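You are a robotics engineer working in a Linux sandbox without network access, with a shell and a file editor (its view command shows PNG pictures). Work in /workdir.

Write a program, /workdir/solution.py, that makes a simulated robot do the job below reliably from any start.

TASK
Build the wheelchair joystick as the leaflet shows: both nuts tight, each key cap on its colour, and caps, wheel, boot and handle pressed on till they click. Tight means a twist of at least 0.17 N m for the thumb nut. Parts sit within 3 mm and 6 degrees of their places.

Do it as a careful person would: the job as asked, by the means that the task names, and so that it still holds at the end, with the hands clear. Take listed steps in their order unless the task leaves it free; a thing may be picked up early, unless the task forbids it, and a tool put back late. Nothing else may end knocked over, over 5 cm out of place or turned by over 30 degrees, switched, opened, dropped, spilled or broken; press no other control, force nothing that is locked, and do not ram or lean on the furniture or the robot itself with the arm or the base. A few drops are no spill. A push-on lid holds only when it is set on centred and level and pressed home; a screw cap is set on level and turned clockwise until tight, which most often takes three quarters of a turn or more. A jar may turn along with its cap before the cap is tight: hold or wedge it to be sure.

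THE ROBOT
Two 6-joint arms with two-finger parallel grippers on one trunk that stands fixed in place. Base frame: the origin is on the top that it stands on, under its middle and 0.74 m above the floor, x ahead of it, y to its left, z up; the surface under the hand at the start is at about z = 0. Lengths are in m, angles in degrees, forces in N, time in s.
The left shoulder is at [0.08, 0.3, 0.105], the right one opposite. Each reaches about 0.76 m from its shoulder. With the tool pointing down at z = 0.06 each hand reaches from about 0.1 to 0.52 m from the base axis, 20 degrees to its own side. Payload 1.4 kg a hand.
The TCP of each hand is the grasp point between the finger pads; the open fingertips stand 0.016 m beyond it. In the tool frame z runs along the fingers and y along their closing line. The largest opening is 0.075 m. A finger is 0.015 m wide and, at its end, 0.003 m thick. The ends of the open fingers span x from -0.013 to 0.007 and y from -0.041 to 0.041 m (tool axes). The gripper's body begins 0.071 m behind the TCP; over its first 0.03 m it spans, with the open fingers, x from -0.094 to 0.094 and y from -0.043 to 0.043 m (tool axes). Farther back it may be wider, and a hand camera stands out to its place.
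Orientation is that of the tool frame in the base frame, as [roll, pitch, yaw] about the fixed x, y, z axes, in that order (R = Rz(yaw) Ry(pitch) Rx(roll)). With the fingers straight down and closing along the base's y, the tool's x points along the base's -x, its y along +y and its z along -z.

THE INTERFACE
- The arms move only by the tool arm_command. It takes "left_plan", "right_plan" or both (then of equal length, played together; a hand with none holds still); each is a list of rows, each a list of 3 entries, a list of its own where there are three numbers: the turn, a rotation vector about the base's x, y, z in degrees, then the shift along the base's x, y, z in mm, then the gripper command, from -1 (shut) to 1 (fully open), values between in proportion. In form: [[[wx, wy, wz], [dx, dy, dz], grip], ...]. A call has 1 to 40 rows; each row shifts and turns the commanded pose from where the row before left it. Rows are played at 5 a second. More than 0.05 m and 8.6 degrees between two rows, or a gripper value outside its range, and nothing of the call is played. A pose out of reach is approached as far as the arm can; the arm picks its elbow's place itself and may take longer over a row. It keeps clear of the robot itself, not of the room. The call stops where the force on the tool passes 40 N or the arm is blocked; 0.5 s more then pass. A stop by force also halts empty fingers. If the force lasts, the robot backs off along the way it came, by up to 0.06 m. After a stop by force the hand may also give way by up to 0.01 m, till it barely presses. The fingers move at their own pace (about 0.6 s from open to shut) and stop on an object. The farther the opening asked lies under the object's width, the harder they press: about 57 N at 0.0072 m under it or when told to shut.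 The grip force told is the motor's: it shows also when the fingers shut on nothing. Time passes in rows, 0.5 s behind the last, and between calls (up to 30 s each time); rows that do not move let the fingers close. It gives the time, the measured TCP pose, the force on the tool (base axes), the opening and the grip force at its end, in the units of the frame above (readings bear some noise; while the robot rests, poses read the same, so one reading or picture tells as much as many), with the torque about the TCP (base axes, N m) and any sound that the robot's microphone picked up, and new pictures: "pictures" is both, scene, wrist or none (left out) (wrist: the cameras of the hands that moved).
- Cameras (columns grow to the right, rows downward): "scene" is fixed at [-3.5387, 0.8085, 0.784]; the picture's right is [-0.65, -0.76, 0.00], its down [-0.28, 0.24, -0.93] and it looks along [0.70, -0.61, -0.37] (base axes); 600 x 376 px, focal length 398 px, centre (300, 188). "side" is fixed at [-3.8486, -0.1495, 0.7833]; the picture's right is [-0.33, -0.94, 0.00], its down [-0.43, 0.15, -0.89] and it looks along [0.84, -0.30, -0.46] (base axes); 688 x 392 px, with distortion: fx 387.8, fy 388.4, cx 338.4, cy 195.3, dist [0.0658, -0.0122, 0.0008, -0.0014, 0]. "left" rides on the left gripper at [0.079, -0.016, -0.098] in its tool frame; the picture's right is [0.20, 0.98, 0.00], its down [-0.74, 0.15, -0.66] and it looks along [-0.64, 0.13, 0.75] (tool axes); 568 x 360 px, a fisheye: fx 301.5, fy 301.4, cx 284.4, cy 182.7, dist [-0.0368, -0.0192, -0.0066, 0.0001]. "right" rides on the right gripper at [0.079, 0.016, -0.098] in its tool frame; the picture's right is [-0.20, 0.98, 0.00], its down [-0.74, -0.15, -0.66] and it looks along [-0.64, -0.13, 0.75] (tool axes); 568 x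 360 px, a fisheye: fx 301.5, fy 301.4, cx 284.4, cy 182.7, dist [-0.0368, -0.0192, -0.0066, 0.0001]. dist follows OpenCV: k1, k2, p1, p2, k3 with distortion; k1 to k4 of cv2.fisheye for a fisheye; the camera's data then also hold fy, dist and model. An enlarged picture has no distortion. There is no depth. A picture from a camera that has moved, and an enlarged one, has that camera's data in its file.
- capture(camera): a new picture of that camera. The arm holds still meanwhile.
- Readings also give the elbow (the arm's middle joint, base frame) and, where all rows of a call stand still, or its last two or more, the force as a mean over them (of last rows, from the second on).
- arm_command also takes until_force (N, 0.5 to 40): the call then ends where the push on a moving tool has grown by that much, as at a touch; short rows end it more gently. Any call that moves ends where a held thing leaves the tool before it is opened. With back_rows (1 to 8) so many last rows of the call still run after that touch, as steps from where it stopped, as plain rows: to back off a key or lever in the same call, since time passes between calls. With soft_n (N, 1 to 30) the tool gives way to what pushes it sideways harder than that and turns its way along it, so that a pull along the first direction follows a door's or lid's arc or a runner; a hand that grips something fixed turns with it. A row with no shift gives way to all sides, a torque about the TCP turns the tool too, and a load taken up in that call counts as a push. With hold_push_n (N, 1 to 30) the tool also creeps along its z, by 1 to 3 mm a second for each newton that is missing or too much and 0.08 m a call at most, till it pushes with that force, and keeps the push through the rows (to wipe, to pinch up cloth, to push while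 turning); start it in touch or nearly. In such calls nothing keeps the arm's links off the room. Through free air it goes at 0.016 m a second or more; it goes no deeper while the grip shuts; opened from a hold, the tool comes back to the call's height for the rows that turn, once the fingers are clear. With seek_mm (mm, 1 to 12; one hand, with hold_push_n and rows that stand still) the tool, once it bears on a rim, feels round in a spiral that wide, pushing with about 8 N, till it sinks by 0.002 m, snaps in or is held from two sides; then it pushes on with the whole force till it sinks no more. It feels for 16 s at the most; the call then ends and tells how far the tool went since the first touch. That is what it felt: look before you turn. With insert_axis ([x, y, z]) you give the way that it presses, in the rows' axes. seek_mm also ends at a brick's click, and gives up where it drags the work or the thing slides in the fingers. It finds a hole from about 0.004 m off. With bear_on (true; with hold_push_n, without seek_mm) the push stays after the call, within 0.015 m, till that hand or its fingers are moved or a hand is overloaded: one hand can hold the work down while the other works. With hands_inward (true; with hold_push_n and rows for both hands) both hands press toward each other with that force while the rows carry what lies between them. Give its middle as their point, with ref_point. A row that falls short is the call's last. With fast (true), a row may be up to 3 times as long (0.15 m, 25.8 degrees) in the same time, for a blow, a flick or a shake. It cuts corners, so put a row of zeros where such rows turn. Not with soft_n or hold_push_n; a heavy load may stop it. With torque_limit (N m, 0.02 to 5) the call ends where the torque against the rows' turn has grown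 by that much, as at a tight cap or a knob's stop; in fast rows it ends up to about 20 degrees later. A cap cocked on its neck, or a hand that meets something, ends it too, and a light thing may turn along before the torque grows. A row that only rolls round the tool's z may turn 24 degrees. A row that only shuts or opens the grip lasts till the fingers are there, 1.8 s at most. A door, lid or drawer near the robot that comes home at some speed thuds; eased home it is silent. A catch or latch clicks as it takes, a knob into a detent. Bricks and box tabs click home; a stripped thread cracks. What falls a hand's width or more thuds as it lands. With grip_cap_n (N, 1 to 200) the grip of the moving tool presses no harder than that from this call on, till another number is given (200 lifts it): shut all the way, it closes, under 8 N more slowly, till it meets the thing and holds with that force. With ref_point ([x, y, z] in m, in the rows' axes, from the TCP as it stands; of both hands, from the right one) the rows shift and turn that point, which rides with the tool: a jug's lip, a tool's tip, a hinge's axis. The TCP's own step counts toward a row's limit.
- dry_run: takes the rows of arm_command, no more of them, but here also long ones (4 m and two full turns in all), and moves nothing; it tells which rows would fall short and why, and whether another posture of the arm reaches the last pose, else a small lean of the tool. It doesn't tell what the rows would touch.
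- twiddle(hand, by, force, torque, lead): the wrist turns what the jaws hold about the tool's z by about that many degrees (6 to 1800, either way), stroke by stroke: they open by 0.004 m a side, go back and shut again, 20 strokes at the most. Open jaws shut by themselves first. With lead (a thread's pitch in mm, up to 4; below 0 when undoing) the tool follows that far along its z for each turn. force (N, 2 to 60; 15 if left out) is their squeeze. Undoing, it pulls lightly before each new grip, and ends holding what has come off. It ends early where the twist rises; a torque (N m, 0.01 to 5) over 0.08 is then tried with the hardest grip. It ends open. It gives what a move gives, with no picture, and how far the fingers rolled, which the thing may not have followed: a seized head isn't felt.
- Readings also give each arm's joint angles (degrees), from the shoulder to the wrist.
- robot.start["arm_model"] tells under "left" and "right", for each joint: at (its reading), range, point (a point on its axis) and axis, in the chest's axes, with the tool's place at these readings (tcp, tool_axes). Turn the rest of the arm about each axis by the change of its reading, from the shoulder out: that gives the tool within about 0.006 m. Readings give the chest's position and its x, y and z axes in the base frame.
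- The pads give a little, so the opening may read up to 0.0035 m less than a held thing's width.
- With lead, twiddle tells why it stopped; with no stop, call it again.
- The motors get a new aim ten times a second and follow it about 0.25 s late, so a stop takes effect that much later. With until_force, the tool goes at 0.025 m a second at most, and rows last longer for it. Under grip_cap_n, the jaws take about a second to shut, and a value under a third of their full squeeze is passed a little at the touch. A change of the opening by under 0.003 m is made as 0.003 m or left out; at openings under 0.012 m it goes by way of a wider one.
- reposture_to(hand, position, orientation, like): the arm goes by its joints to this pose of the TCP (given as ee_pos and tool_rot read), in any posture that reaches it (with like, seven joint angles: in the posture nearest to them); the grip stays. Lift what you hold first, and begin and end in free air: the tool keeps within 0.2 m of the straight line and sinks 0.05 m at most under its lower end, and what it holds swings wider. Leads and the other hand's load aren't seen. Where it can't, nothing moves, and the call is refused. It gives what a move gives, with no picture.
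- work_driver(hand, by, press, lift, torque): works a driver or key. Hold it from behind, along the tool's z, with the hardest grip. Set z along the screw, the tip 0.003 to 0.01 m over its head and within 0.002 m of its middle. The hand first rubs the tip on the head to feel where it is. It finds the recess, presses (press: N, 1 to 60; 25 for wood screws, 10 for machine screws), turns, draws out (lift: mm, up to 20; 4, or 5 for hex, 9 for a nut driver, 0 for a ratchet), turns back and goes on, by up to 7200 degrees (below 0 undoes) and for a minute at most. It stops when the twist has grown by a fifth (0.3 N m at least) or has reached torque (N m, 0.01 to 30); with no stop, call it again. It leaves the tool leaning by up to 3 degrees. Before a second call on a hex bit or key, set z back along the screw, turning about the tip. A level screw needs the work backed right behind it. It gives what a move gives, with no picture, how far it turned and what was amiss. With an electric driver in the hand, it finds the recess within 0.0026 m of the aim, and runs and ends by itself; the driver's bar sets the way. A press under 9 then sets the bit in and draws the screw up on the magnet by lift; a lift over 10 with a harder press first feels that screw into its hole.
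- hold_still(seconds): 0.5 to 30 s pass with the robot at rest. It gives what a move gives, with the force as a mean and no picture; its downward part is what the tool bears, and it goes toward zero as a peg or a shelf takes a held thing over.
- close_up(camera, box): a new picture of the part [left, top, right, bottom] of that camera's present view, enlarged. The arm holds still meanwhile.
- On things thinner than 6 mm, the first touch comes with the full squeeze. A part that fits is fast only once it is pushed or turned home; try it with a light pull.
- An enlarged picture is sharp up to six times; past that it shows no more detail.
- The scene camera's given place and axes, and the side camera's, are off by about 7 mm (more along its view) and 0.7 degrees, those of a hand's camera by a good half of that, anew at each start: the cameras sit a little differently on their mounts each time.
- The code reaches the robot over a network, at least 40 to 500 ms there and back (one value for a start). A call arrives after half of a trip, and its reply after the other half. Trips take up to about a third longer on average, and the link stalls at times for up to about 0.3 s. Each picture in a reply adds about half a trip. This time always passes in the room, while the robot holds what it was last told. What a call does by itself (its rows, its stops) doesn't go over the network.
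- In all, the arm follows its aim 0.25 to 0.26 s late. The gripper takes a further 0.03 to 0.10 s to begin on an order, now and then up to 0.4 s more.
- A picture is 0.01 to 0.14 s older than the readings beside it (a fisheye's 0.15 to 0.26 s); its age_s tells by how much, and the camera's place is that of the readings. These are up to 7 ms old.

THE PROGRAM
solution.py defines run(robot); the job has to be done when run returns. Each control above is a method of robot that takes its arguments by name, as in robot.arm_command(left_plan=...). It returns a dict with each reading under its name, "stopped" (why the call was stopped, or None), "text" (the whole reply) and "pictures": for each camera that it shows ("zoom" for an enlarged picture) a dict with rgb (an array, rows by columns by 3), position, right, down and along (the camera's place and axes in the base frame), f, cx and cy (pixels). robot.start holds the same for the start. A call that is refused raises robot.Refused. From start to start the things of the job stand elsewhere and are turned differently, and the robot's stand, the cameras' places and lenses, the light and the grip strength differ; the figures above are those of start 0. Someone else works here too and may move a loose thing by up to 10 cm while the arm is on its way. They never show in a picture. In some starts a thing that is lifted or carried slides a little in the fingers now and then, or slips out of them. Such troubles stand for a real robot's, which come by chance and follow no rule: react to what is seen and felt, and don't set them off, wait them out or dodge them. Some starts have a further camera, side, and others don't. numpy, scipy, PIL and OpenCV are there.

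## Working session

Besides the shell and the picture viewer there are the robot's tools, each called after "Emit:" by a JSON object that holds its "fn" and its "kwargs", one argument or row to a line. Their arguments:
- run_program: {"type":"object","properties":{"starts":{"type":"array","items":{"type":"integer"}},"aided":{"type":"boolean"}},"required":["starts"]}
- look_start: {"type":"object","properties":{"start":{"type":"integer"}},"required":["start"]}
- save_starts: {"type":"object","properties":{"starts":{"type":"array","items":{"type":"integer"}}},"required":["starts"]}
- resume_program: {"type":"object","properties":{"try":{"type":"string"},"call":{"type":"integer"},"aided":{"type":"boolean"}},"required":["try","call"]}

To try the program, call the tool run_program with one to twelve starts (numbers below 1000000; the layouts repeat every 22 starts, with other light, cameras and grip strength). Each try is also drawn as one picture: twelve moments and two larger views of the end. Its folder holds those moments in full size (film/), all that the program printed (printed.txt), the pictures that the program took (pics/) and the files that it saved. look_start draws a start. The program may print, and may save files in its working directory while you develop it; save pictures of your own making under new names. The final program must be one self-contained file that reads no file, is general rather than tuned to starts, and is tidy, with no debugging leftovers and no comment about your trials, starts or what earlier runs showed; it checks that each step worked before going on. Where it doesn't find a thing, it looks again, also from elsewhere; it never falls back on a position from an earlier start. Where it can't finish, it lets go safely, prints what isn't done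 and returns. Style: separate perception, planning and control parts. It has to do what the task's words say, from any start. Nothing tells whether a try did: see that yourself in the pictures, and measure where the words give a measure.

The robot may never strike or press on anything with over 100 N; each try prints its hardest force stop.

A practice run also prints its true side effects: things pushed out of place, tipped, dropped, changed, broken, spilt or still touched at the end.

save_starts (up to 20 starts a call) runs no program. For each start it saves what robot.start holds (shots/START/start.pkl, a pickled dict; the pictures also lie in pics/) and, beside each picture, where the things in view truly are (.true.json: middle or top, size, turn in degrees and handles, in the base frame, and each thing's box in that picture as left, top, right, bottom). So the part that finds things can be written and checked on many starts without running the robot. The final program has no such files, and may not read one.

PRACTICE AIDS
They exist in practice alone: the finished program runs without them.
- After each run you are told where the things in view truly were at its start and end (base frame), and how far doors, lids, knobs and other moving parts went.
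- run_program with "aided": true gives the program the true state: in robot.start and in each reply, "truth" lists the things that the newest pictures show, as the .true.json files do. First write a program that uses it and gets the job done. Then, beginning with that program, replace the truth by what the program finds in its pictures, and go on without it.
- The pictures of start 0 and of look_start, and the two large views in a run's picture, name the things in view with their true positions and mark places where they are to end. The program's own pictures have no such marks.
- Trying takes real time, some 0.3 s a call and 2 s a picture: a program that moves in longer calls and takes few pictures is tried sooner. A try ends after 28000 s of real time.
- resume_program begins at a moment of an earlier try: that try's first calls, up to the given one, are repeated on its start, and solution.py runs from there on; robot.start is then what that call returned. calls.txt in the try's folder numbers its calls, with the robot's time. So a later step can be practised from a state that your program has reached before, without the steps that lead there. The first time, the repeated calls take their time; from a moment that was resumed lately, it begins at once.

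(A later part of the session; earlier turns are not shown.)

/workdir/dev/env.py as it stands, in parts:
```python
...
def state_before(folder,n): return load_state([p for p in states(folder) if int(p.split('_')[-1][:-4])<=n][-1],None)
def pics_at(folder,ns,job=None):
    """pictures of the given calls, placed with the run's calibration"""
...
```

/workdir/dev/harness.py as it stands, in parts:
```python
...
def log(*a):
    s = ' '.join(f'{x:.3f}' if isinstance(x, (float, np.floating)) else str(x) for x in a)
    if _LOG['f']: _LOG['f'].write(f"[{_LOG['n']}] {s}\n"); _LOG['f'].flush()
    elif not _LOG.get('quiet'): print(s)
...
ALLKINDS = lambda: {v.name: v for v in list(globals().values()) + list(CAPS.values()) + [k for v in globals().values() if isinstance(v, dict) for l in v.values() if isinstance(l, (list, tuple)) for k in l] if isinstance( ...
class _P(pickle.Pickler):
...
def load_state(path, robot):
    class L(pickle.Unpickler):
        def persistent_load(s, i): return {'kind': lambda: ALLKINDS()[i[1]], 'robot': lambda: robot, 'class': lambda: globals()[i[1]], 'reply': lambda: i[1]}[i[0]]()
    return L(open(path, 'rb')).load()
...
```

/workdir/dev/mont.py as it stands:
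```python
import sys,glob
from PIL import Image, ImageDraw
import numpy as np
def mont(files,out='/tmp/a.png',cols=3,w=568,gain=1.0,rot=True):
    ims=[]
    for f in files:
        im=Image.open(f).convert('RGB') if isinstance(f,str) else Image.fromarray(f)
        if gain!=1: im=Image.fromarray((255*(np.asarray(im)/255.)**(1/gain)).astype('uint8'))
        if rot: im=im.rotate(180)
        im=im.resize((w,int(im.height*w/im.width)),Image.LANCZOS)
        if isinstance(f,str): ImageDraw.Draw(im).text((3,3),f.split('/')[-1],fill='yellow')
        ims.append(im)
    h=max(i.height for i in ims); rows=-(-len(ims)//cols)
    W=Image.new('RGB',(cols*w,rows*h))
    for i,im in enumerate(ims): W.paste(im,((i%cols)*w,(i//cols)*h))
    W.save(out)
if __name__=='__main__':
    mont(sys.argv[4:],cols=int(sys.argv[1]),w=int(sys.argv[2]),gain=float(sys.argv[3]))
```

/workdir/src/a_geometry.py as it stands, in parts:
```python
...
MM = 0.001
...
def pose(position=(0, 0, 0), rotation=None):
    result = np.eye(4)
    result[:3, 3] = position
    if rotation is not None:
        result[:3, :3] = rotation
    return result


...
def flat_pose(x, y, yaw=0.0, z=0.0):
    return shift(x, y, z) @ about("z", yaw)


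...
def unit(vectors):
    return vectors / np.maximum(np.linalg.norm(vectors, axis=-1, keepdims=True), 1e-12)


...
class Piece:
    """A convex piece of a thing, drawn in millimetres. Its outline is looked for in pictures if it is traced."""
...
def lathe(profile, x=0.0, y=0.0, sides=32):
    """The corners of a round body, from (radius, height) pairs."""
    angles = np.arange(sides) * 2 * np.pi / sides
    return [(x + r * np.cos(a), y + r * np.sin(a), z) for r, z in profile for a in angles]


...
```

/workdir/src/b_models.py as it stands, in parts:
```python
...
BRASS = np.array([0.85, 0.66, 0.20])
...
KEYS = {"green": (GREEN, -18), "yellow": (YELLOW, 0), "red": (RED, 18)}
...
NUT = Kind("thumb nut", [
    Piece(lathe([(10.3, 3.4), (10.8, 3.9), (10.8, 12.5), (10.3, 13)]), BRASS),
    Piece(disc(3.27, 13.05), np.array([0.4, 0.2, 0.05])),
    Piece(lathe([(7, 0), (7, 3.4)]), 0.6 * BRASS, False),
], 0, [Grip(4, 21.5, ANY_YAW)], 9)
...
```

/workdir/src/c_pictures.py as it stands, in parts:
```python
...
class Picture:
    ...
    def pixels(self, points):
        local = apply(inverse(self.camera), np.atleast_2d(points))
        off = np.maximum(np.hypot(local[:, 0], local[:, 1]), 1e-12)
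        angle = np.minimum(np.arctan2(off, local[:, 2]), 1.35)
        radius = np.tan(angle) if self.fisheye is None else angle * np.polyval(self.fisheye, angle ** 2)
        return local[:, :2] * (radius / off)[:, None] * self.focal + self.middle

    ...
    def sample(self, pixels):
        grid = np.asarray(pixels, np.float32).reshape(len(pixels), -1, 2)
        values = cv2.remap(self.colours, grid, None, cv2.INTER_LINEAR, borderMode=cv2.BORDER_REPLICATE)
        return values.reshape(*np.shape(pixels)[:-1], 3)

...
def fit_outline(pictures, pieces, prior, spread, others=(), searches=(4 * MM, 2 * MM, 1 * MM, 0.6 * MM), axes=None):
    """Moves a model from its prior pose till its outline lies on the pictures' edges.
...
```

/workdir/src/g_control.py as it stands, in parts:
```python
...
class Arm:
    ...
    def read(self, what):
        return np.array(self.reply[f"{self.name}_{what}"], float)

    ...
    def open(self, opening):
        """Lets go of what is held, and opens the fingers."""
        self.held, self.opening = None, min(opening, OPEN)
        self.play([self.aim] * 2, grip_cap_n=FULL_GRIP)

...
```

View /tmp/a.png

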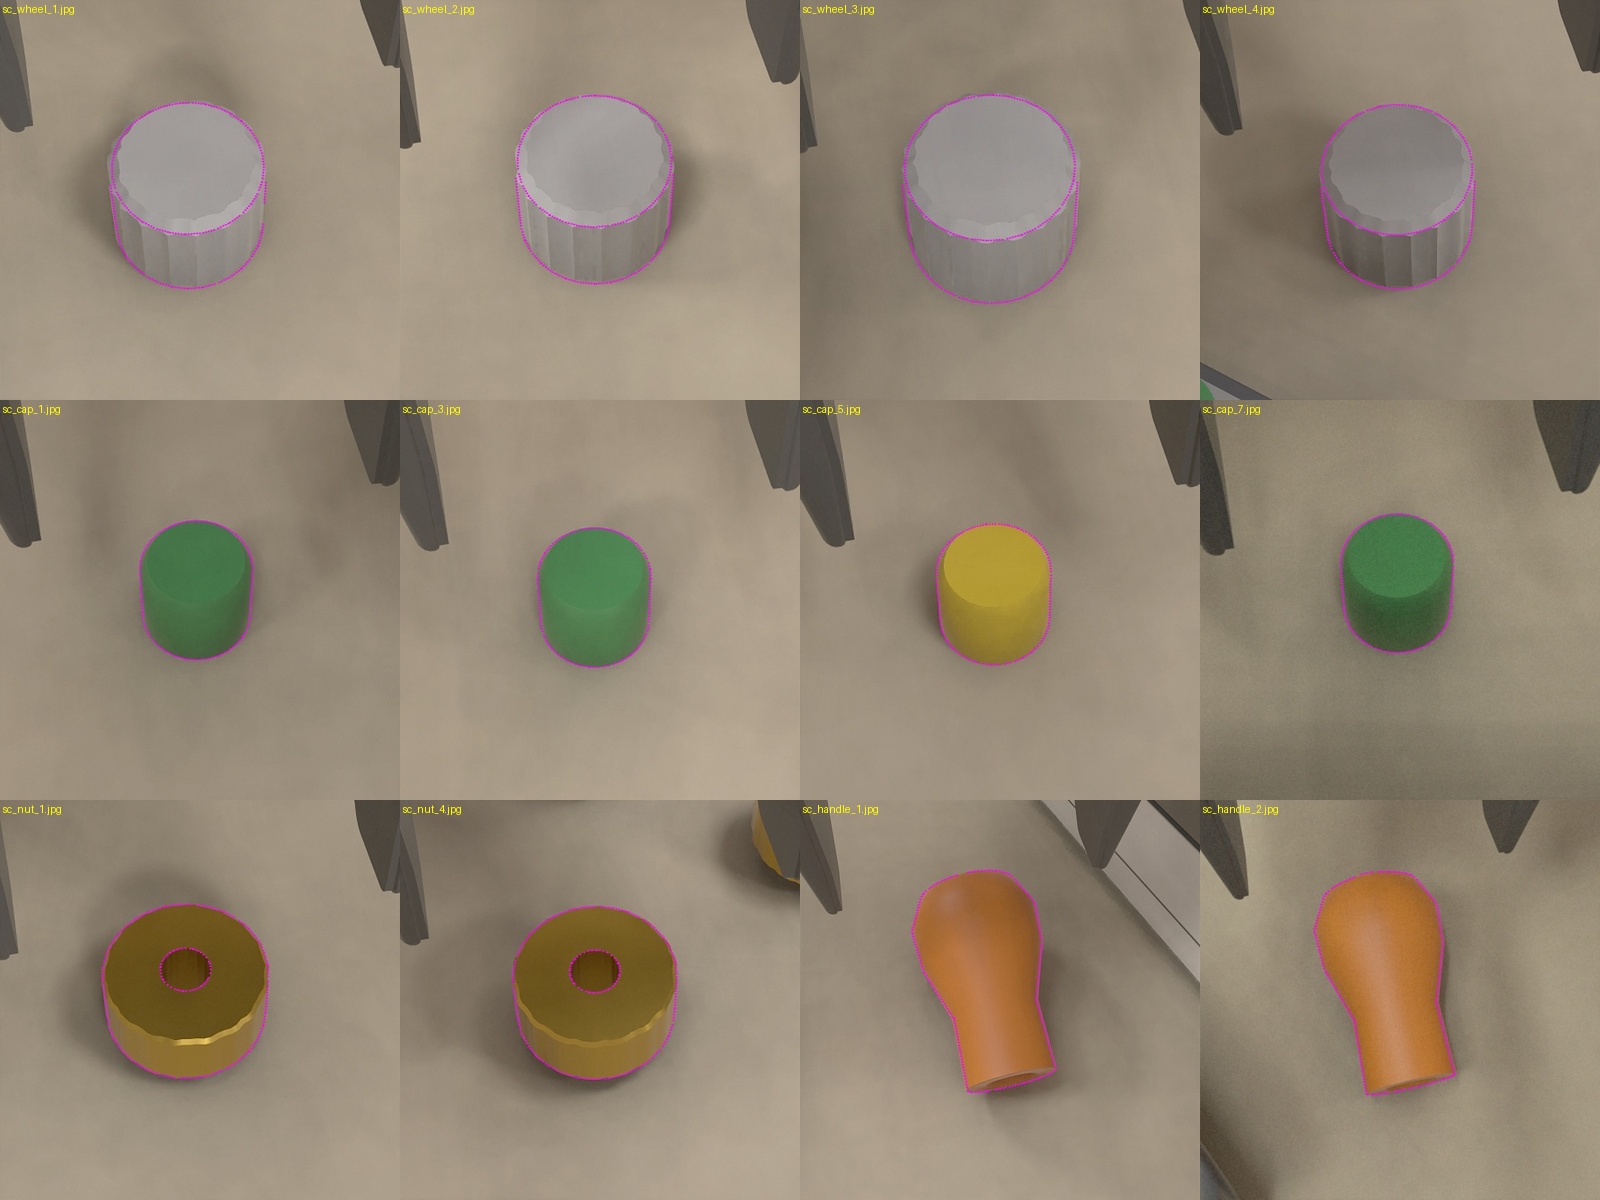

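```bash
cd /workdir && cat > dev/t_cache.py <<'EOF'
# caches the close-ups of loose small parts, and of held ones, from runs with a prefix
exec(open('dev/env.py').read())
import re
out=[]
for f in sorted(glob.glob(f'runs/{sys.argv[1]}*')):
    want={}; pos=None
    for l in open(f+'/log.txt'):
        m=re.match(r'\[(\d+)\] TAKE (.*) \[(.*)\] (\w+) (\S+) (\S+)',l)
        if m: pos=(m[2],np.array(m[3].split(),float)*MM,m[6])
        m=re.match(r'\[(\d+)\]\s+look (.*?) \[',l)
        if m and pos and pos[0]==m[2] and m[2] not in('case','cover','circuit board','stick unit'): want[int(m[1])]=pos; pos=None
    if not want: continue
    job=state_before(f,min(want)); P=pics_at(f,list(want),job)
    for n,p in P.items():
        name,c,lean=want[n]; kind=ALLKINDS()[name]
        best=max((fit_outline([p],kind.pieces,flat_pose(c[0],c[1],y),(.03,.03,3,4,4,.03),p.riders,np.array([6,4,2])*MM) for y in (range(0,360,30) if 'lying' in name else [0])),key=lambda f:f.length)
        p.__dict__.pop('colours',None); out.append((name,f,n,p,best.pose))
with open('/tmp/close.pkl','wb') as g: _P(g).dump(out)
EOF
python3 dev/t_cache.py 031; cat > dev/t_tune.py <<'EOF'
exec(open('dev/env.py').read())
D=load_state('/tmp/close.pkl',None)
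def test(word,label,make):
    v=[]
    for name,f,n,p,fr in D:
        if word in name:
            pcs=make(name); r=fit_outline([p],pcs,fr,(.03,.03,3,4,4,.03),p.riders,np.array([4,2])*MM)
            a=fit_outline([p],pcs,r.pose,(.3,.3,2,2,2,.3),p.riders,np.array([1.2,1,.6])*MM)
            b=fit_outline([p],pcs,r.pose,(.3,.3,2,4,4,4),p.riders,np.array([1.2,1,.6])*MM)
            if b.support>0: v.append((a.support,b.support,b.pose[2,3]/MM))
    v=np.array(v); print(label,'fixed min/med',v[:,0].min().round(2),np.median(v[:,0]).round(2),'free',v[:,1].min().round(2),np.median(v[:,1]).round(2),'z',v[:,2].mean().round(1),v[:,2].std().round(1))
for name,f,n,p,fr in D:
    if 'wheel' in name:
        c=p.camera[:3,3]-fr[:3,3]; c[2]=0; c=unit(c)
        rgb=lambda q:(p.rgb[tuple(p.pixels(q)[0].round().astype(int)[::-1])]/p.table_colour if np.ndim(p.table_colour)==1 else 0)
        print(f[-7:],'top',p.sample(p.pixels(fr[:3,3]+(0,0,.016)))[0],'side',p.sample(p.pixels(fr[:3,3]+c*.011+(0,0,.007)))[0],'table',p.sample(p.pixels(fr[:3,3]+c*.022))[0])
for col in ((.9,.96,1.15),(.8,.86,1.05),(.95,1.02,1.22),(.7,.75,.92)):
    for r in (10.85,11):
        test('wheel',f'{col} {r}',lambda n:[Piece(lathe([(r,0),(r,15),(r-1,16)]),np.array(col))])
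for r,h in ((7,12),(6.95,12),(7,12.1)):
    test('cap',f'{r} {h}',lambda n:[Piece(lathe([(r-.3,0),(r,.3),(r,h-1.3),(r-1.2,h)]),KEYS[n.split()[0]][0])])
for r in (10.8,10.9):
    test('nut',f'{r}',lambda n:[Piece(lathe([(r-.5,3.4),(r,3.9),(r,12.5),(r-.5,13)]),BRASS)]+NUT.pieces[1:])
EOF
python3 dev/t_tune.py
```

```text
_start0 top [ 1.08 -0.12  0.37] side [ 0.84 -0.07  0.2 ] table [ 1.05 -0.02  0.03]
_start0 top [ 1.02 -0.12  0.37] side [ 0.77 -0.07  0.17] table [ 1.03  0.01 -0.01]
_start0 top [ 1.22 -0.14  0.42] side [ 0.95 -0.07  0.25] table [1.14 0.01 0.  ]
_start0 top [ 0.93 -0.09  0.28] side [ 0.54 -0.02  0.06] table [ 0.94  0.   -0.01]
start12 top [ 0.98 -0.13  0.35] side [ 0.72 -0.04  0.17] table [ 1.04  0.   -0.02]
start12 top [ 1.06 -0.14  0.35] side [ 0.75 -0.05  0.11] table [ 1.05  0.02 -0.01]
start12 top [ 1.18 -0.13  0.43] side [ 0.96 -0.11  0.24] table [ 1.06  0.   -0.04]
start15 top [ 1.   -0.11  0.34] side [ 0.76 -0.01  0.03] table [1.   0.   0.01]
start15 top [ 0.91 -0.07  0.28] side [ 0.72 -0.01  0.07] table [ 1.27 -0.03  0.01]
_start4 top [ 1.08 -0.1   0.34] side [ 0.91 -0.07  0.22] table [ 1.11 -0.01 -0.02]
_start6 top [ 1.16 -0.1   0.41] side [ 0.81 -0.07  0.19] table [ 1.04  0.02 -0.04]
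(0.9, 0.96, 1.15) 10.85 fixed min/med 0.8 0.93 free 0.84 0.94 z 0.2 0.7
(0.9, 0.96, 1.15) 11 fixed min/med 0.76 0.87 free 0.84 0.93 z -1.4 0.9
(0.8, 0.86, 1.05) 10.85 fixed min/med 0.77 0.93 free 0.83 0.94 z 0.2 0.8
(0.8, 0.86, 1.05) 11 fixed min/med 0.76 0.87 free 0.8 0.93 z -1.2 0.9
(0.95, 1.02, 1.22) 10.85 fixed min/med 0.79 0.9 free 0.79 0.91 z 0.0 0.8
(0.95, 1.02, 1.22) 11 fixed min/med 0.71 0.86 free 0.79 0.92 z -1.5 0.9
(0.7, 0.75, 0.92) 10.85 fixed min/med 0.64 0.85 free 0.68 0.85 z 0.1 0.8
(0.7, 0.75, 0.92) 11 fixed min/med 0.6 0.8 free 0.68 0.84 z -1.2 0.9
7 12 fixed min/med 0.75 0.98 free 0.77 0.98 z -0.2 0.5
6.95 12 fixed min/med 0.78 0.99 free 0.78 0.98 z 0.6 0.5
7 12.1 fixed min/med 0.76 0.98 free 0.77 0.98 z -0.4 0.5
10.8 fixed min/med 0.85 0.96 free 0.85 0.96 z 1.2 0.5
10.9 fixed min/med 0.85 0.95 free 0.85 0.94 z 0.2 0.5
```

```bash
cd /workdir; wc -l src/*.py dev/*; cat dev/mk.sh; cat build.py; cat src/a_geometry.py src/b_arm_model.py src/b_models.py
```

```text
   175 src/a_geometry.py
   112 src/b_arm_model.py
   199 src/b_models.py
   214 src/c_pictures.py
   180 src/d_calibration.py
   234 src/e_finding.py
   105 src/e_world.py
   195 src/f_planning.py
   114 src/f_planning2.py
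   180 src/g_control.py
   281 src/h_handling.py
   235 src/i_job.py
    56 dev/ba0.py
    48 dev/ba1.py
     6 dev/col.py
     5 dev/ed.py
    33 dev/env.py
    92 dev/harness.py
     7 dev/lay.py
    87 dev/lib0.py
    10 dev/m0.py
    24 dev/m_case.py
    31 dev/m_fing.py
    33 dev/m_parts.py
    20 dev/m_round.py
    12 dev/m_round2.py
    34 dev/meas.py
     2 dev/mk.sh
    18 dev/mont.py
    16 dev/p007.py
    17 dev/plot.py
     2 dev/sh.sh
    14 dev/sv.py
    38 dev/t_acc.py
    13 dev/t_boot.py
    18 dev/t_cache.py
    29 dev/t_cal.py
    37 dev/t_find.py
     9 dev/t_grasp.py
    13 dev/t_h.py
    11 dev/t_lay.py
    20 dev/t_push.py
    22 dev/t_scale.py
     8 dev/t_slides.py
     6 dev/t_state.py
    27 dev/t_sv.py
    18 dev/t_tab.py
    23 dev/t_tune.py
     9 dev/txt.py
    16 dev/x1.py
    46 dev/x2.py
    11 dev/x3.py
    13 dev/x4.py
    17 dev/x5.py
    11 dev/x6.py
    20 dev/x7.py
    26 dev/x_full.py
     2 dev/x_survey.py
    78 dev/xlib.py
  3332 total
# usage: mk.sh RESUME COUNT
cd /workdir; (echo "RESUME, COUNT = ${1:-None}, ${2:-99}"; cat dev/x_full.py) > /tmp/x.py; python3 build.py /tmp/x.py
import glob,sys,re
src=''.join(open(f).read() for f in sorted(glob.glob('/workdir/src/*.py')))
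if sys.argv[1]=='final':
    out=''.join(l for l in src.splitlines(True) if '# DEBUG' not in l).rstrip()+'\n'
else:
    out='import os\nos.environ["OMP_NUM_THREADS"]=os.environ["OPENBLAS_NUM_THREADS"]="1"\n'+src+open('/workdir/dev/harness.py').read()+open(sys.argv[1]).read()
open('/workdir/solution.py','w').write(out); compile(out,'solution.py','exec')
"""Builds the wheelchair joystick with two arms and their hand cameras.

The file has five parts: geometry, part models, perception, planning and control; the job itself comes last.
Poses are 4 x 4 matrices and lengths are in metres; only the part drawings are in millimetres.
"""
import contextlib
import copy
import functools
import itertools

import cv2
import numpy as np
from scipy import sparse
from scipy.linalg import block_diag
from scipy.ndimage import gaussian_filter1d
from scipy.sparse.csgraph import connected_components
from scipy.spatial import ConvexHull
from scipy.spatial.transform import Rotation

MM = 0.001
DEG = np.pi / 180


class Setback(Exception):
    """A step did not work; the caller may look again and retry."""


# ======================================================================================================================
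# Geometry
# ======================================================================================================================

def pose(position=(0, 0, 0), rotation=None):
    result = np.eye(4)
    result[:3, 3] = position
    if rotation is not None:
        result[:3, :3] = rotation
    return result


def turn(vector):
    return cv2.Rodrigues(np.asarray(vector, float))[0]


def turn_vector(rotation):
    return Rotation.from_matrix(rotation[:3, :3]).as_rotvec()


def shift(x=0.0, y=0.0, z=0.0):
    return pose((x, y, z))


def about(axis, degrees):
    return pose(rotation=turn(np.eye(3)["xyz".index(axis)] * degrees * DEG))


def flat_pose(x, y, yaw=0.0, z=0.0):
    return shift(x, y, z) @ about("z", yaw)


def inverse(frame):
    return pose(-frame[:3, 3] @ frame[:3, :3], frame[:3, :3].T)


def apply(frame, points):
    return np.asarray(points) @ frame[:3, :3].T + frame[:3, 3]


def nudge(frame, step):
    """The frame turned by step[:3] about its own origin and shifted by step[3:], both in the outer axes."""
    return pose(frame[:3, 3] + step[3:], turn(step[:3]) @ frame[:3, :3])


def step_between(start, end):
    return np.r_[turn_vector(end[:3, :3] @ start[:3, :3].T), end[:3, 3] - start[:3, 3]]


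def distance(one, other):
    return float(np.linalg.norm(one[:2, 3] - other[:2, 3]))


def yaw_of(frame):
    return np.arctan2(frame[1, 0], frame[0, 0]) / DEG


def levelled(frame):
    return flat_pose(*frame[:2, 3], yaw_of(frame), frame[2, 3])


def tilt_of(frame):
    return np.arccos(np.clip(frame[2, 2], -1, 1)) / DEG


def wrap(degrees, period=360):
    return (degrees + period / 2) % period - period / 2


def unit(vectors):
    return vectors / np.maximum(np.linalg.norm(vectors, axis=-1, keepdims=True), 1e-12)


def square_up(matrix):
    u, _, v = np.linalg.svd(matrix)
    return u @ v


def cross_matrices(vectors):
    return np.cross(np.eye(3), vectors[..., None, :])


def carried(offset):
    """Turns a step of a frame into the step of another that rides with it at an offset."""
    return np.block([[np.eye(3), np.zeros((3, 3))], [-cross_matrices(np.asarray(offset)), np.eye(3)]])


class Piece:
    """A convex piece of a thing, drawn in millimetres. Its outline is looked for in pictures if it is traced."""

    def __init__(self, points, colour, traced=True):
        self.points = np.asarray(points, float) * MM
        self.colour, self.traced = colour, traced
        hull = ConvexHull(self.points)
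        self.planes, face = np.unique(hull.equations.round(7), axis=0, return_inverse=True)
        edges = [(*np.delete(corners, k), face[i], face[j])
                 for i, (corners, neighbours) in enumerate(zip(hull.simplices, hull.neighbors))
                 for k, j in enumerate(neighbours) if i < j and face[i] != face[j]]
        self.edges = np.array(edges)
        self.centre = (self.points.min(0) + self.points.max(0)) / 2
        self.radius = np.linalg.norm(self.points - self.centre, axis=1).max()

    def outline(self, eye):
        """The two ends of every edge on the outline as seen from the eye."""
        facing = self.planes[:, :3] @ eye + self.planes[:, 3] > 0
        edges = self.edges[facing[self.edges[:, 2]] != facing[self.edges[:, 3]]]
        return self.points[edges[:, 0]], self.points[edges[:, 1]]

    def hit(self, eye, rays):
        """How far each unit ray from the eye goes till it meets the piece; infinite where it misses."""
        depth = np.full(len(rays), np.inf)
        offset = self.centre - eye
        near = np.flatnonzero(offset @ offset - (rays @ offset) ** 2 < self.radius ** 2)
        if len(near):
            slope = rays[near] @ self.planes[:, :3].T
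            reach = -(self.planes[:, :3] @ eye + self.planes[:, 3]) / np.where(slope == 0, 1e-12, slope)
            enter = np.where(slope < 0, reach, -np.inf).max(1)
            leave = np.where(slope >= 0, reach, np.inf).min(1)
            depth[near] = np.where((enter < leave) & (enter > 0), enter, np.inf)
        return depth

    def gap(self, points):
        """A lower bound on each point's distance from the piece; negative inside."""
        return (points @ self.planes[:, :3].T + self.planes[:, 3]).max(1)


def lathe(profile, x=0.0, y=0.0, sides=32):
    """The corners of a round body, from (radius, height) pairs."""
    angles = np.arange(sides) * 2 * np.pi / sides
    return [(x + r * np.cos(a), y + r * np.sin(a), z) for r, z in profile for a in angles]


def slab(length, width, corner, levels, x=0.0, y=0.0):
    """The corners of a box with rounded upright edges, from (inset, height) pairs."""
    points = []
    for (inset, z), quarter in itertools.product(levels, range(4)):
        sx, sy = [(1, 1), (-1, 1), (-1, -1), (1, -1)][quarter]
        radius = max(corner - inset, 0.0)
        for a in (quarter + np.linspace(0, 1, 6 if corner > 2 else 3)) * np.pi / 2:
            points.append((x + sx * (length / 2 - inset - radius) + radius * np.cos(a),
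                           y + sy * (width / 2 - inset - radius) + radius * np.sin(a), z))
    return points


def block(length, width, bottom, top, x=0.0, y=0.0):
    return [(x + i * length / 2, y + j * width / 2, z) for i in (-1, 1) for j in (-1, 1) for z in (bottom, top)]


DOWN = pose(rotation=np.diag([-1.0, 1.0, -1.0]))


class Linkage:
    """An arm's joints: base turn, shoulder, elbow, wrist pitch, wrist sway and roll, all in radians."""

    def __init__(self, model, chest):
        point, axis = np.array(model["point"]) + chest, np.array(model["axis"])
        tool = pose(np.array(model["tcp"]) + chest, square_up(np.array(model["tool_axes"]).T))
        self.base = np.array([point[0, 0], point[0, 1], point[1, 2]])
        self.shoulder = np.linalg.norm(point[1] - self.base)
        self.upper, self.fore = np.linalg.norm(point[3] - point[1]), np.linalg.norm(point[4] - point[3])
        self.crank = (model["at"][1] + model["at"][3]) * DEG - np.arccos((point[4, 2] - point[3, 2]) / self.fore)
        along = unit(np.cross(axis[4], axis[5]))
        drop = along * ((point[5] - point[4]) @ along)
        self.drop = np.linalg.norm(drop)
        self.wrist = apply(inverse(tool), point[4] + drop) * (1, 0, 1)
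        limits = np.array(model["range"])[[0, 1, 3, 4, 5, 6]]
        limits[0] = np.sort(limits[0] * np.sign(axis[0, 2]))
        limits[4] -= 90
        self.limits = limits * DEG

    def joints(self, angles):
        """The tool's pose, and a point on and the direction of each joint's axis."""
        heading = turn((0, 0, angles[0]))
        pitches = np.cumsum(angles[1:4]) - (0, self.crank, 0)
        links = np.c_[np.sin(pitches), np.zeros(3), np.cos(pitches)] * [[self.upper], [self.fore], [self.drop]]
        points = self.base + np.cumsum(np.r_[[(0, 0, 0), (self.shoulder, 0, 0)], links, [(0, 0, 0)]], 0) @ heading.T
        pitched = heading @ turn((0, pitches[2] - np.pi, 0))
        rotation = pitched @ turn((angles[4], 0, 0)) @ DOWN[:3, :3] @ turn((0, 0, angles[5]))
        axes = np.array([(0, 0, 1), heading[:, 1], heading[:, 1], heading[:, 1], pitched[:, 0], rotation[:, 2]])
        return pose(points[5] - rotation @ self.wrist, rotation), points, axes

    def tool(self, angles):
        return self.joints(angles)[0]

    def angles(self, tool):
        """The joint angles for a tool pose, or None if it is too far away. Joint limits are not heeded."""
        wrist = apply(tool, self.wrist) - self.base
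        heading = np.arctan2(wrist[1], wrist[0])
        local = turn((0, 0, -heading)) @ tool[:3, :3]
        sway, pitch = np.arcsin(np.clip(local[1, 2], -1, 1)), np.arctan2(-local[0, 2], -local[2, 2])
        roll = np.arctan2(local[1, 0], local[1, 1])
        out = np.hypot(wrist[0], wrist[1]) - self.shoulder + self.drop * np.sin(pitch)
        up = wrist[2] + self.drop * np.cos(pitch)
        cosine = (out ** 2 + up ** 2 - self.upper ** 2 - self.fore ** 2) / (2 * self.upper * self.fore)
        if abs(cosine) > 0.995:
            return None
        bend = np.arccos(cosine)
        shoulder = np.arctan2(out, up) - np.arctan2(self.fore * np.sin(bend), self.upper + self.fore * cosine)
        return np.array([heading, shoulder, bend + self.crank, pitch + np.pi - shoulder - bend - self.crank, sway, roll])

    def loads(self, angles):
        """A rough measure of the weight that each joint bears, in N m."""
        tool, points, axes = self.joints(angles)
        centres = np.r_[(points[1:4] + points[2:5]) / 2, [apply(tool, (-0.035, 0, -0.12))]]
        weights = np.array([12.0, 9.0, 6.0, 9.0])[:, None] * (0, 0, -1)
        return np.array([axis @ np.cross(centres[first:] - point, weights[first:]).sum(0)
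                         for point, axis, first in zip(points, axes, (0, 0, 1, 2, 3, 3))])


class Calibration:
    """How an arm truly stands for given motor readings: joint offsets, sag, the lean of its foot, the camera's seat."""

    GIVE = 1 / np.array([80.0, 80.0, 80.0, 10.0, 10.0, 10.0])
    SAG = np.array([0.0, 0.04, 0.13, 0.43, 1.35, 0.0]) * DEG
    SPREAD = np.r_[np.full(6, 2.5 * DEG), np.array([0.001, 0.03, 0.06, 0.15, 0.3, 0.001]) * DEG,
                   np.repeat([0.3 * DEG, 1.5 * MM], 3)]
    SHARED_SPREAD = np.r_[np.zeros(12), 1.5 * DEG, 1.5 * DEG, 0, 0, 0, 5 * MM]

    def __init__(self, linkage, mount):
        self.linkage = linkage
        self.told_mount = self.mount = self.seen_mount = mount
        self.mount_information = np.diag(np.repeat([0.4 * DEG, 4 * MM], 3) ** -2)
        self.values, self.foot = np.zeros(18), np.eye(4)
        self.table_colour = None

    def adjust(self, step):
        self.values, self.mount = self.values + step[:18], nudge(self.mount, step[18:])
        self.foot = nudge(np.eye(4), self.values[12:])

    def error(self, angles):
        return self.values[:6] + (self.SAG + self.values[6:12]) * self.linkage.loads(angles)

    def true_tool(self, angles):
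        return self.foot @ self.linkage.tool(angles + self.error(angles))

    def motor_angles(self, tool):
        """The motor angles that bring the true tool to a pose, or None."""
        angles = self.linkage.angles(inverse(self.foot) @ tool)
        return None if angles is None else angles - self.error(angles - self.values[:6])

    def pushing(self, angles, push):
        """The motor angles to aim for so that the tool stays where it is and presses straight down with a force."""
        tool, points, axes = self.linkage.joints(angles)
        return angles - push * np.cross(axes, tool[:3, 3] - points)[:, 2] * (self.GIVE + self.SAG + self.values[6:12])

    def angles_of(self, picture):
        return self.linkage.angles(picture.told @ inverse(self.told_mount))

    def place(self, picture):
        picture.camera = self.true_tool(self.angles_of(picture)) @ self.mount

    def camera_slopes(self, angles, play):
        """The camera's pose, and how it moves with the values and with its seat."""
        tool, points, axes = self.linkage.joints(angles + self.error(angles) + play)
        camera = tool @ self.mount
        joints = np.c_[axes, np.cross(axes, camera[:3, 3] - points)].T
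        return self.foot @ camera, np.c_[joints, joints * self.linkage.loads(angles), carried(camera[:3, 3]),
                                         np.kron(np.eye(2), tool[:3, :3])]


# ======================================================================================================================
# Part models. Colours are relative to the table top's.
# ======================================================================================================================

TABLE = np.ones(3)
DARK = np.array([0.27, 0.30, 0.36])
BLACK = np.array([0.21, 0.22, 0.26])
SHELL = np.array([0.32, 0.36, 0.46])
PANEL = np.array([0.72, 0.80, 0.99])
PALE = np.array([0.95, 1.03, 1.24])
STEEL = np.array([1.05, 1.12, 1.32])
BRASS = np.array([0.85, 0.66, 0.20])
BLUE = np.array([0.28, 0.52, 1.10])
ORANGE = np.array([1.15, 0.63, 0.25])
RED = np.array([0.88, 0.28, 0.29])
YELLOW = np.array([1.10, 0.98, 0.26])
GREEN = np.array([0.30, 0.68, 0.40])
LACQUER = np.array([0.22, 0.50, 0.32])
OPEN = 75 * MM
FULL_GRIP = 200


@functools.lru_cache(maxsize=40)
def hand_model(opening):
    """The fingers and the gripper's body in the tool frame, for an opening in millimetres."""
    def level(z, back, front_thickness, back_thickness):
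        face = 1.33 * (16 - z) / 50
        return [(back, face, z), (6, face, z), (6, front_thickness, z), (back, back_thickness, z)]

    tip = level(15.7, -5.3, 1.9, 1.5) + [(5.4, 1.6, 16)] + level(14.7, -6.3, 2.7, 2.5)
    levels = [tip, level(-10, -29.8, 7, 4.5), level(-25, -44, 13.3, 8), level(-46, -68, 22.7, 12),
              level(-72, -94, 24, 20)]
    pieces = [Piece([(x, side * (y + opening / 2), z) for x, y, z in levels[k] + levels[k + 1]], DARK, k < 3)
              for side in (-1, 1) for k in range(4)]
    return pieces + [Piece(block(104, 88, -130, -66, x=-42), DARK, False)]


def hand_points(opening):
    """Points along the hand's lower edges and under its body and camera, for checking clearance."""
    levels = np.array([(16, -6, 3), (-10, -30, 7), (-25, -44, 13.5), (-46, -68, 23), (-68, -94, 24)])
    heights = np.arange(16, -69, -6.0)
    back, thickness = (np.interp(-heights, -levels[:, 0], levels[:, k]) for k in (1, 2))
    fingers = [(x, side * (opening / MM / 2 + y), z) for z, b, t in zip(heights, back, thickness)
               for x, y in ((6, 0), (6, t), (b, 0), (b, 0.7 * t), (b / 2 + 3, t)) for side in (-1, 1)]
    body = itertools.product(np.linspace(-94, 12, 9), np.linspace(-56, 56, 9), (-70,))
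    camera = itertools.product(np.linspace(30, 100, 6), np.linspace(-38, 38, 7), (-72,))
    return np.array(fingers + list(body) + list(camera)) * MM


class Grip:
    """Where the fingers take a part, in millimetres: their tips' height, the width, and the hand's possible yaws."""

    def __init__(self, tips, width, yaws, x=0.0, y=0.0, force=FULL_GRIP):
        self.tips = np.array([x, y, tips]) * MM
        self.width, self.yaws, self.force = width * MM, yaws, force

    def tool(self, yaw, lean=0.0):
        """The tool's pose in the part's frame. It leans about the closing line, toward the fins if positive."""
        rise = 6 * MM * (np.cos(lean * DEG) + abs(np.sin(lean * DEG)))
        return pose(self.tips + (0, 0, rise)) @ about("z", yaw) @ about("y", -lean) @ DOWN @ shift(z=-10 * MM)


class Kind:
    """A kind of part. Its frame lies in the middle of its underside.

    period is the yaw after which it repeats, and level the height in millimetres at which it is looked for.
    """

    def __init__(self, name, pieces, period, grips, level):
        self.name, self.pieces, self.period, self.grips, self.level = name, pieces, period, grips, level * MM
        self.corners = np.concatenate([piece.points for piece in pieces])
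        self.low, self.high = self.corners.min(0), self.corners.max(0)
        self.long = self.high[0] > 0.06
        self.upright, self.rest = self, np.eye(4)
        self.box = np.array(list(itertools.product(*zip(self.low, self.high))))
        self.skin = np.array(list(itertools.product(
            *(np.linspace(a, b, 2 + int((b - a) / (12 * MM))) for a, b in zip(self.low[:2], self.high[:2])),
            (self.low[2], self.high[2]))))


def tipped(kind, rest, grips, level):
    """A kind as it lies on its side; rest is the upright kind's frame in the new one."""
    pieces = [Piece(apply(rest, piece.points) / MM, piece.colour, piece.traced) for piece in kind.pieces]
    result = Kind("lying " + kind.name, pieces, 360, grips, level)
    result.upright, result.rest = kind, rest
    return result


def disc(radius, z, x=0.0, y=0.0):
    return lathe([(radius, z - 0.02), (radius, z)], x, y)


def peg(radius, bottom, top, chamfer, x=0.0, y=0.0):
    return lathe([(radius, bottom), (radius, top - chamfer), (radius - chamfer, top)], x, y)


ANY_YAW = tuple(range(0, 360, 15))
STUDS = (-76.9, 76.9)
KEYS = {"green": (GREEN, -18), "yellow": (YELLOW, 0), "red": (RED, 18)}

CASE_SHELL = np.array(slab(180, 56, 7.9, [(3.1, 0), (0.4, 2.8), (0, 33.2), (0.75, 34)]))

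CASE = Kind("case", [
    Piece(CASE_SHELL[CASE_SHELL[:, 2] < 3], DARK),
    *(Piece(CASE_SHELL[CASE_SHELL[:, 0] * side > 0], DARK) for side in (-1, 1)),
    *(Piece(CASE_SHELL[CASE_SHELL[:, 1] * side > 24.5], DARK) for side in (-1, 1)),
    *(Piece(lathe([(6.5, 3), (6.5, 34)], x, sides=12), DARK, False) for x in STUDS),
    Piece([(-90 - z, y, x + 17.5) for x, y, z in lathe([(4.8, -1), (4.8, 11.8)], sides=16)], BLACK),
    *(Piece(peg(3, 34.5, 55, 0.8, x), STEEL) for x in STUDS),
], 360, [Grip(12, 56, (0, 180), x) for x in (0, -25, 25, -45, 45)], 15)

BOARD = Kind("circuit board", [
    Piece(block(58, 42, 0, 1.6), LACQUER),
    Piece(slab(17.8, 17.8, 0.7, [(0, 1.6), (0, 19.2), (0.5, 19.7)], y=-1.9), BLACK),
    *(Piece(peg(3.4, 1.6, 10.7, 0.4, x, -12), STEEL) for x in (-21, 21)),
    *(Piece(disc(2.6, 1.65, x, 13), 0.7 * TABLE, False) for x in (-21, 21)),
], 360, [Grip(7, 18, (0, 180), y=-2), Grip(12.5, 18, (90, 270), y=-2)], 2)

UNIT = Kind("stick unit", [
    Piece(slab(32, 32, 0.6, [(0, 0), (0, 22.8), (0.4, 23.2)]), BLUE),
    Piece(lathe([(11, 23.2), (10.2, 25.2), (8.2, 27), (5, 28.2)]), BLACK),
    Piece(peg(5, 28.2, 85.6, 1), np.array([0.95, 0.98, 1.08])),
], 90, [Grip(58, 10, ANY_YAW)], 15)

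COVER = Kind("cover", [
    Piece(slab(180, 56, 8.1, [(0, 0), (0, 9.3), (0.6, 9.9)]), SHELL),
    Piece(block(64, 52, 9.9, 9.95, x=-30), PANEL),
    *(Piece(disc(8.3, 10, -12, y), colour) for colour, y in KEYS.values()),
    *(Piece(peg(3, 10, 15.8, 1, -12, y), PALE) for _, y in KEYS.values()),
    Piece(peg(3, 10, 18.8, 1.3, -43), PANEL),
    Piece(lathe([(16.3, 9.9), (16.3, 15)], 30), SHELL),
], 360, [Grip(2.5, 56, (0, 180), x) for x in (0, -20, 20, -40, 40)], 9)

NUT = Kind("thumb nut", [
    Piece(lathe([(10.3, 3.4), (10.8, 3.9), (10.8, 12.5), (10.3, 13)]), BRASS),
    Piece(disc(3.27, 13.05), np.array([0.4, 0.2, 0.05])),
    Piece(lathe([(7, 0), (7, 3.4)]), 0.6 * BRASS, False),
], 0, [Grip(4, 21.5, ANY_YAW)], 9)

CAPS = {name: Kind(name + " cap", [Piece(lathe([(6.8, 0), (7.1, 0.3), (7.1, 10.9), (5.9, 12.2)]), colour)], 0,
                   [Grip(4, 14, ANY_YAW)], 9) for name, (colour, _) in KEYS.items()}

WHEEL = Kind("speed wheel", [
    Piece(lathe([(10.8, 0), (10.8, 14.7), (10.4, 15.1)]), np.array([0.64, 0.68, 0.8])),
    Piece(lathe([(10.4, 15.1), (9.5, 16)]), np.array([1.06, 1.15, 1.39])),
], 0, [Grip(4.5, 21.5, ANY_YAW)], 15)

BOOT = Kind("rubber boot", [
    Piece(lathe([(21.3, 0), (21.3, 8.4), (16, 11)]), BLACK),
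    Piece(lathe([(16.3, 10.5), (18.4, 12.6), (13.4, 15.2)]), BLACK),
    Piece(lathe([(13.5, 15), (15.5, 17), (10.5, 19.7)]), BLACK),
    Piece(lathe([(10, 20), (11.9, 22), (6.3, 26)]), BLACK),
], 0, [Grip(3.5, 41, ANY_YAW, force=10)], 9)

HANDLE = Kind("handle", [
    Piece(lathe([(10.2, 0), (10, 16)]), ORANGE),
    Piece(lathe([(10, 16), (15, 29), (16, 39), (12.6, 46.7), (5.6, 50)]), ORANGE),
], 0, [Grip(27, 32, ANY_YAW)], 15)
LYING_HANDLE = tipped(HANDLE, shift(z=14.5 * MM) @ about("y", 79.5) @ shift(z=-25 * MM), [Grip(8, 32, (0, 180), 12)], 15)

PARTS = [COVER, CASE, BOARD, UNIT, HANDLE, BOOT, NUT, NUT, WHEEL, *CAPS.values()]

RESTING = {kind: [kind] for kind in (CASE, BOARD, UNIT, COVER, NUT, WHEEL, BOOT, *CAPS.values())}
RESTING[HANDLE] = [LYING_HANDLE, HANDLE]


class Step:
    """A step of the leaflet: a part, the part that bears it, its seat there, and how it is made fast.

    heights, in millimetres over the seat: where the part is clear of all, where its fit begins, and where it rests.
    The hand takes the given yaw in the host's frame. A spigot is a pin, in the seat's frame, that the part goes over.
    """

    def __init__(self, kind, host, seat, heights, fastening=None, yaw=0, spigot=None):
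        self.kind, self.host, self.fastening, self.yaw, self.spigot = kind, host, fastening, yaw, spigot
        self.seat = pose(np.array(seat) * MM)
        self.clear, self.mouth, self.rest = np.array(heights) * MM
        self.aside = 65 * MM if kind.long else kind.high[1] + 13 * MM if spigot else 0.0


def stick_over(seat):
    return UNIT, [Piece(peg(5, 36 - seat, 55.6 - seat, 1), UNIT.pieces[-1].colour)]


STEPS = [
    Step(BOARD, CASE, (-31, 0, 8), (47, 7, 0)),
    Step(UNIT, CASE, (30, 0, 4), (51, 8, 0)),
    Step(COVER, CASE, (0, 0, 34), (56, 21, 0)),
    *(Step(NUT, COVER, (x, 0, 9.9), (14, 11, 5.5), "screw", spigot=(CASE, [Piece(peg(3, 0, 11.1, 0.8), STEEL)]))
      for x in STUDS),
    *(Step(CAPS[name], COVER, (-12, y, 9.9), (13, 6, 1), "press", 90) for name, (_, y) in KEYS.items()),
    Step(WHEEL, COVER, (-43, 0, 9.9), (16, 9, 1.5), "press"),
    Step(BOOT, COVER, (30, 0, 9.9), (46, 22, 5), "press", spigot=stick_over(9.9)),
    Step(HANDLE, COVER, (30, 0, 37), (19, 19, 2), "press", spigot=stick_over(37)),
]

LEAFLET_WIDTH, LEAFLET_LEAN = 0.42, 26.8
```

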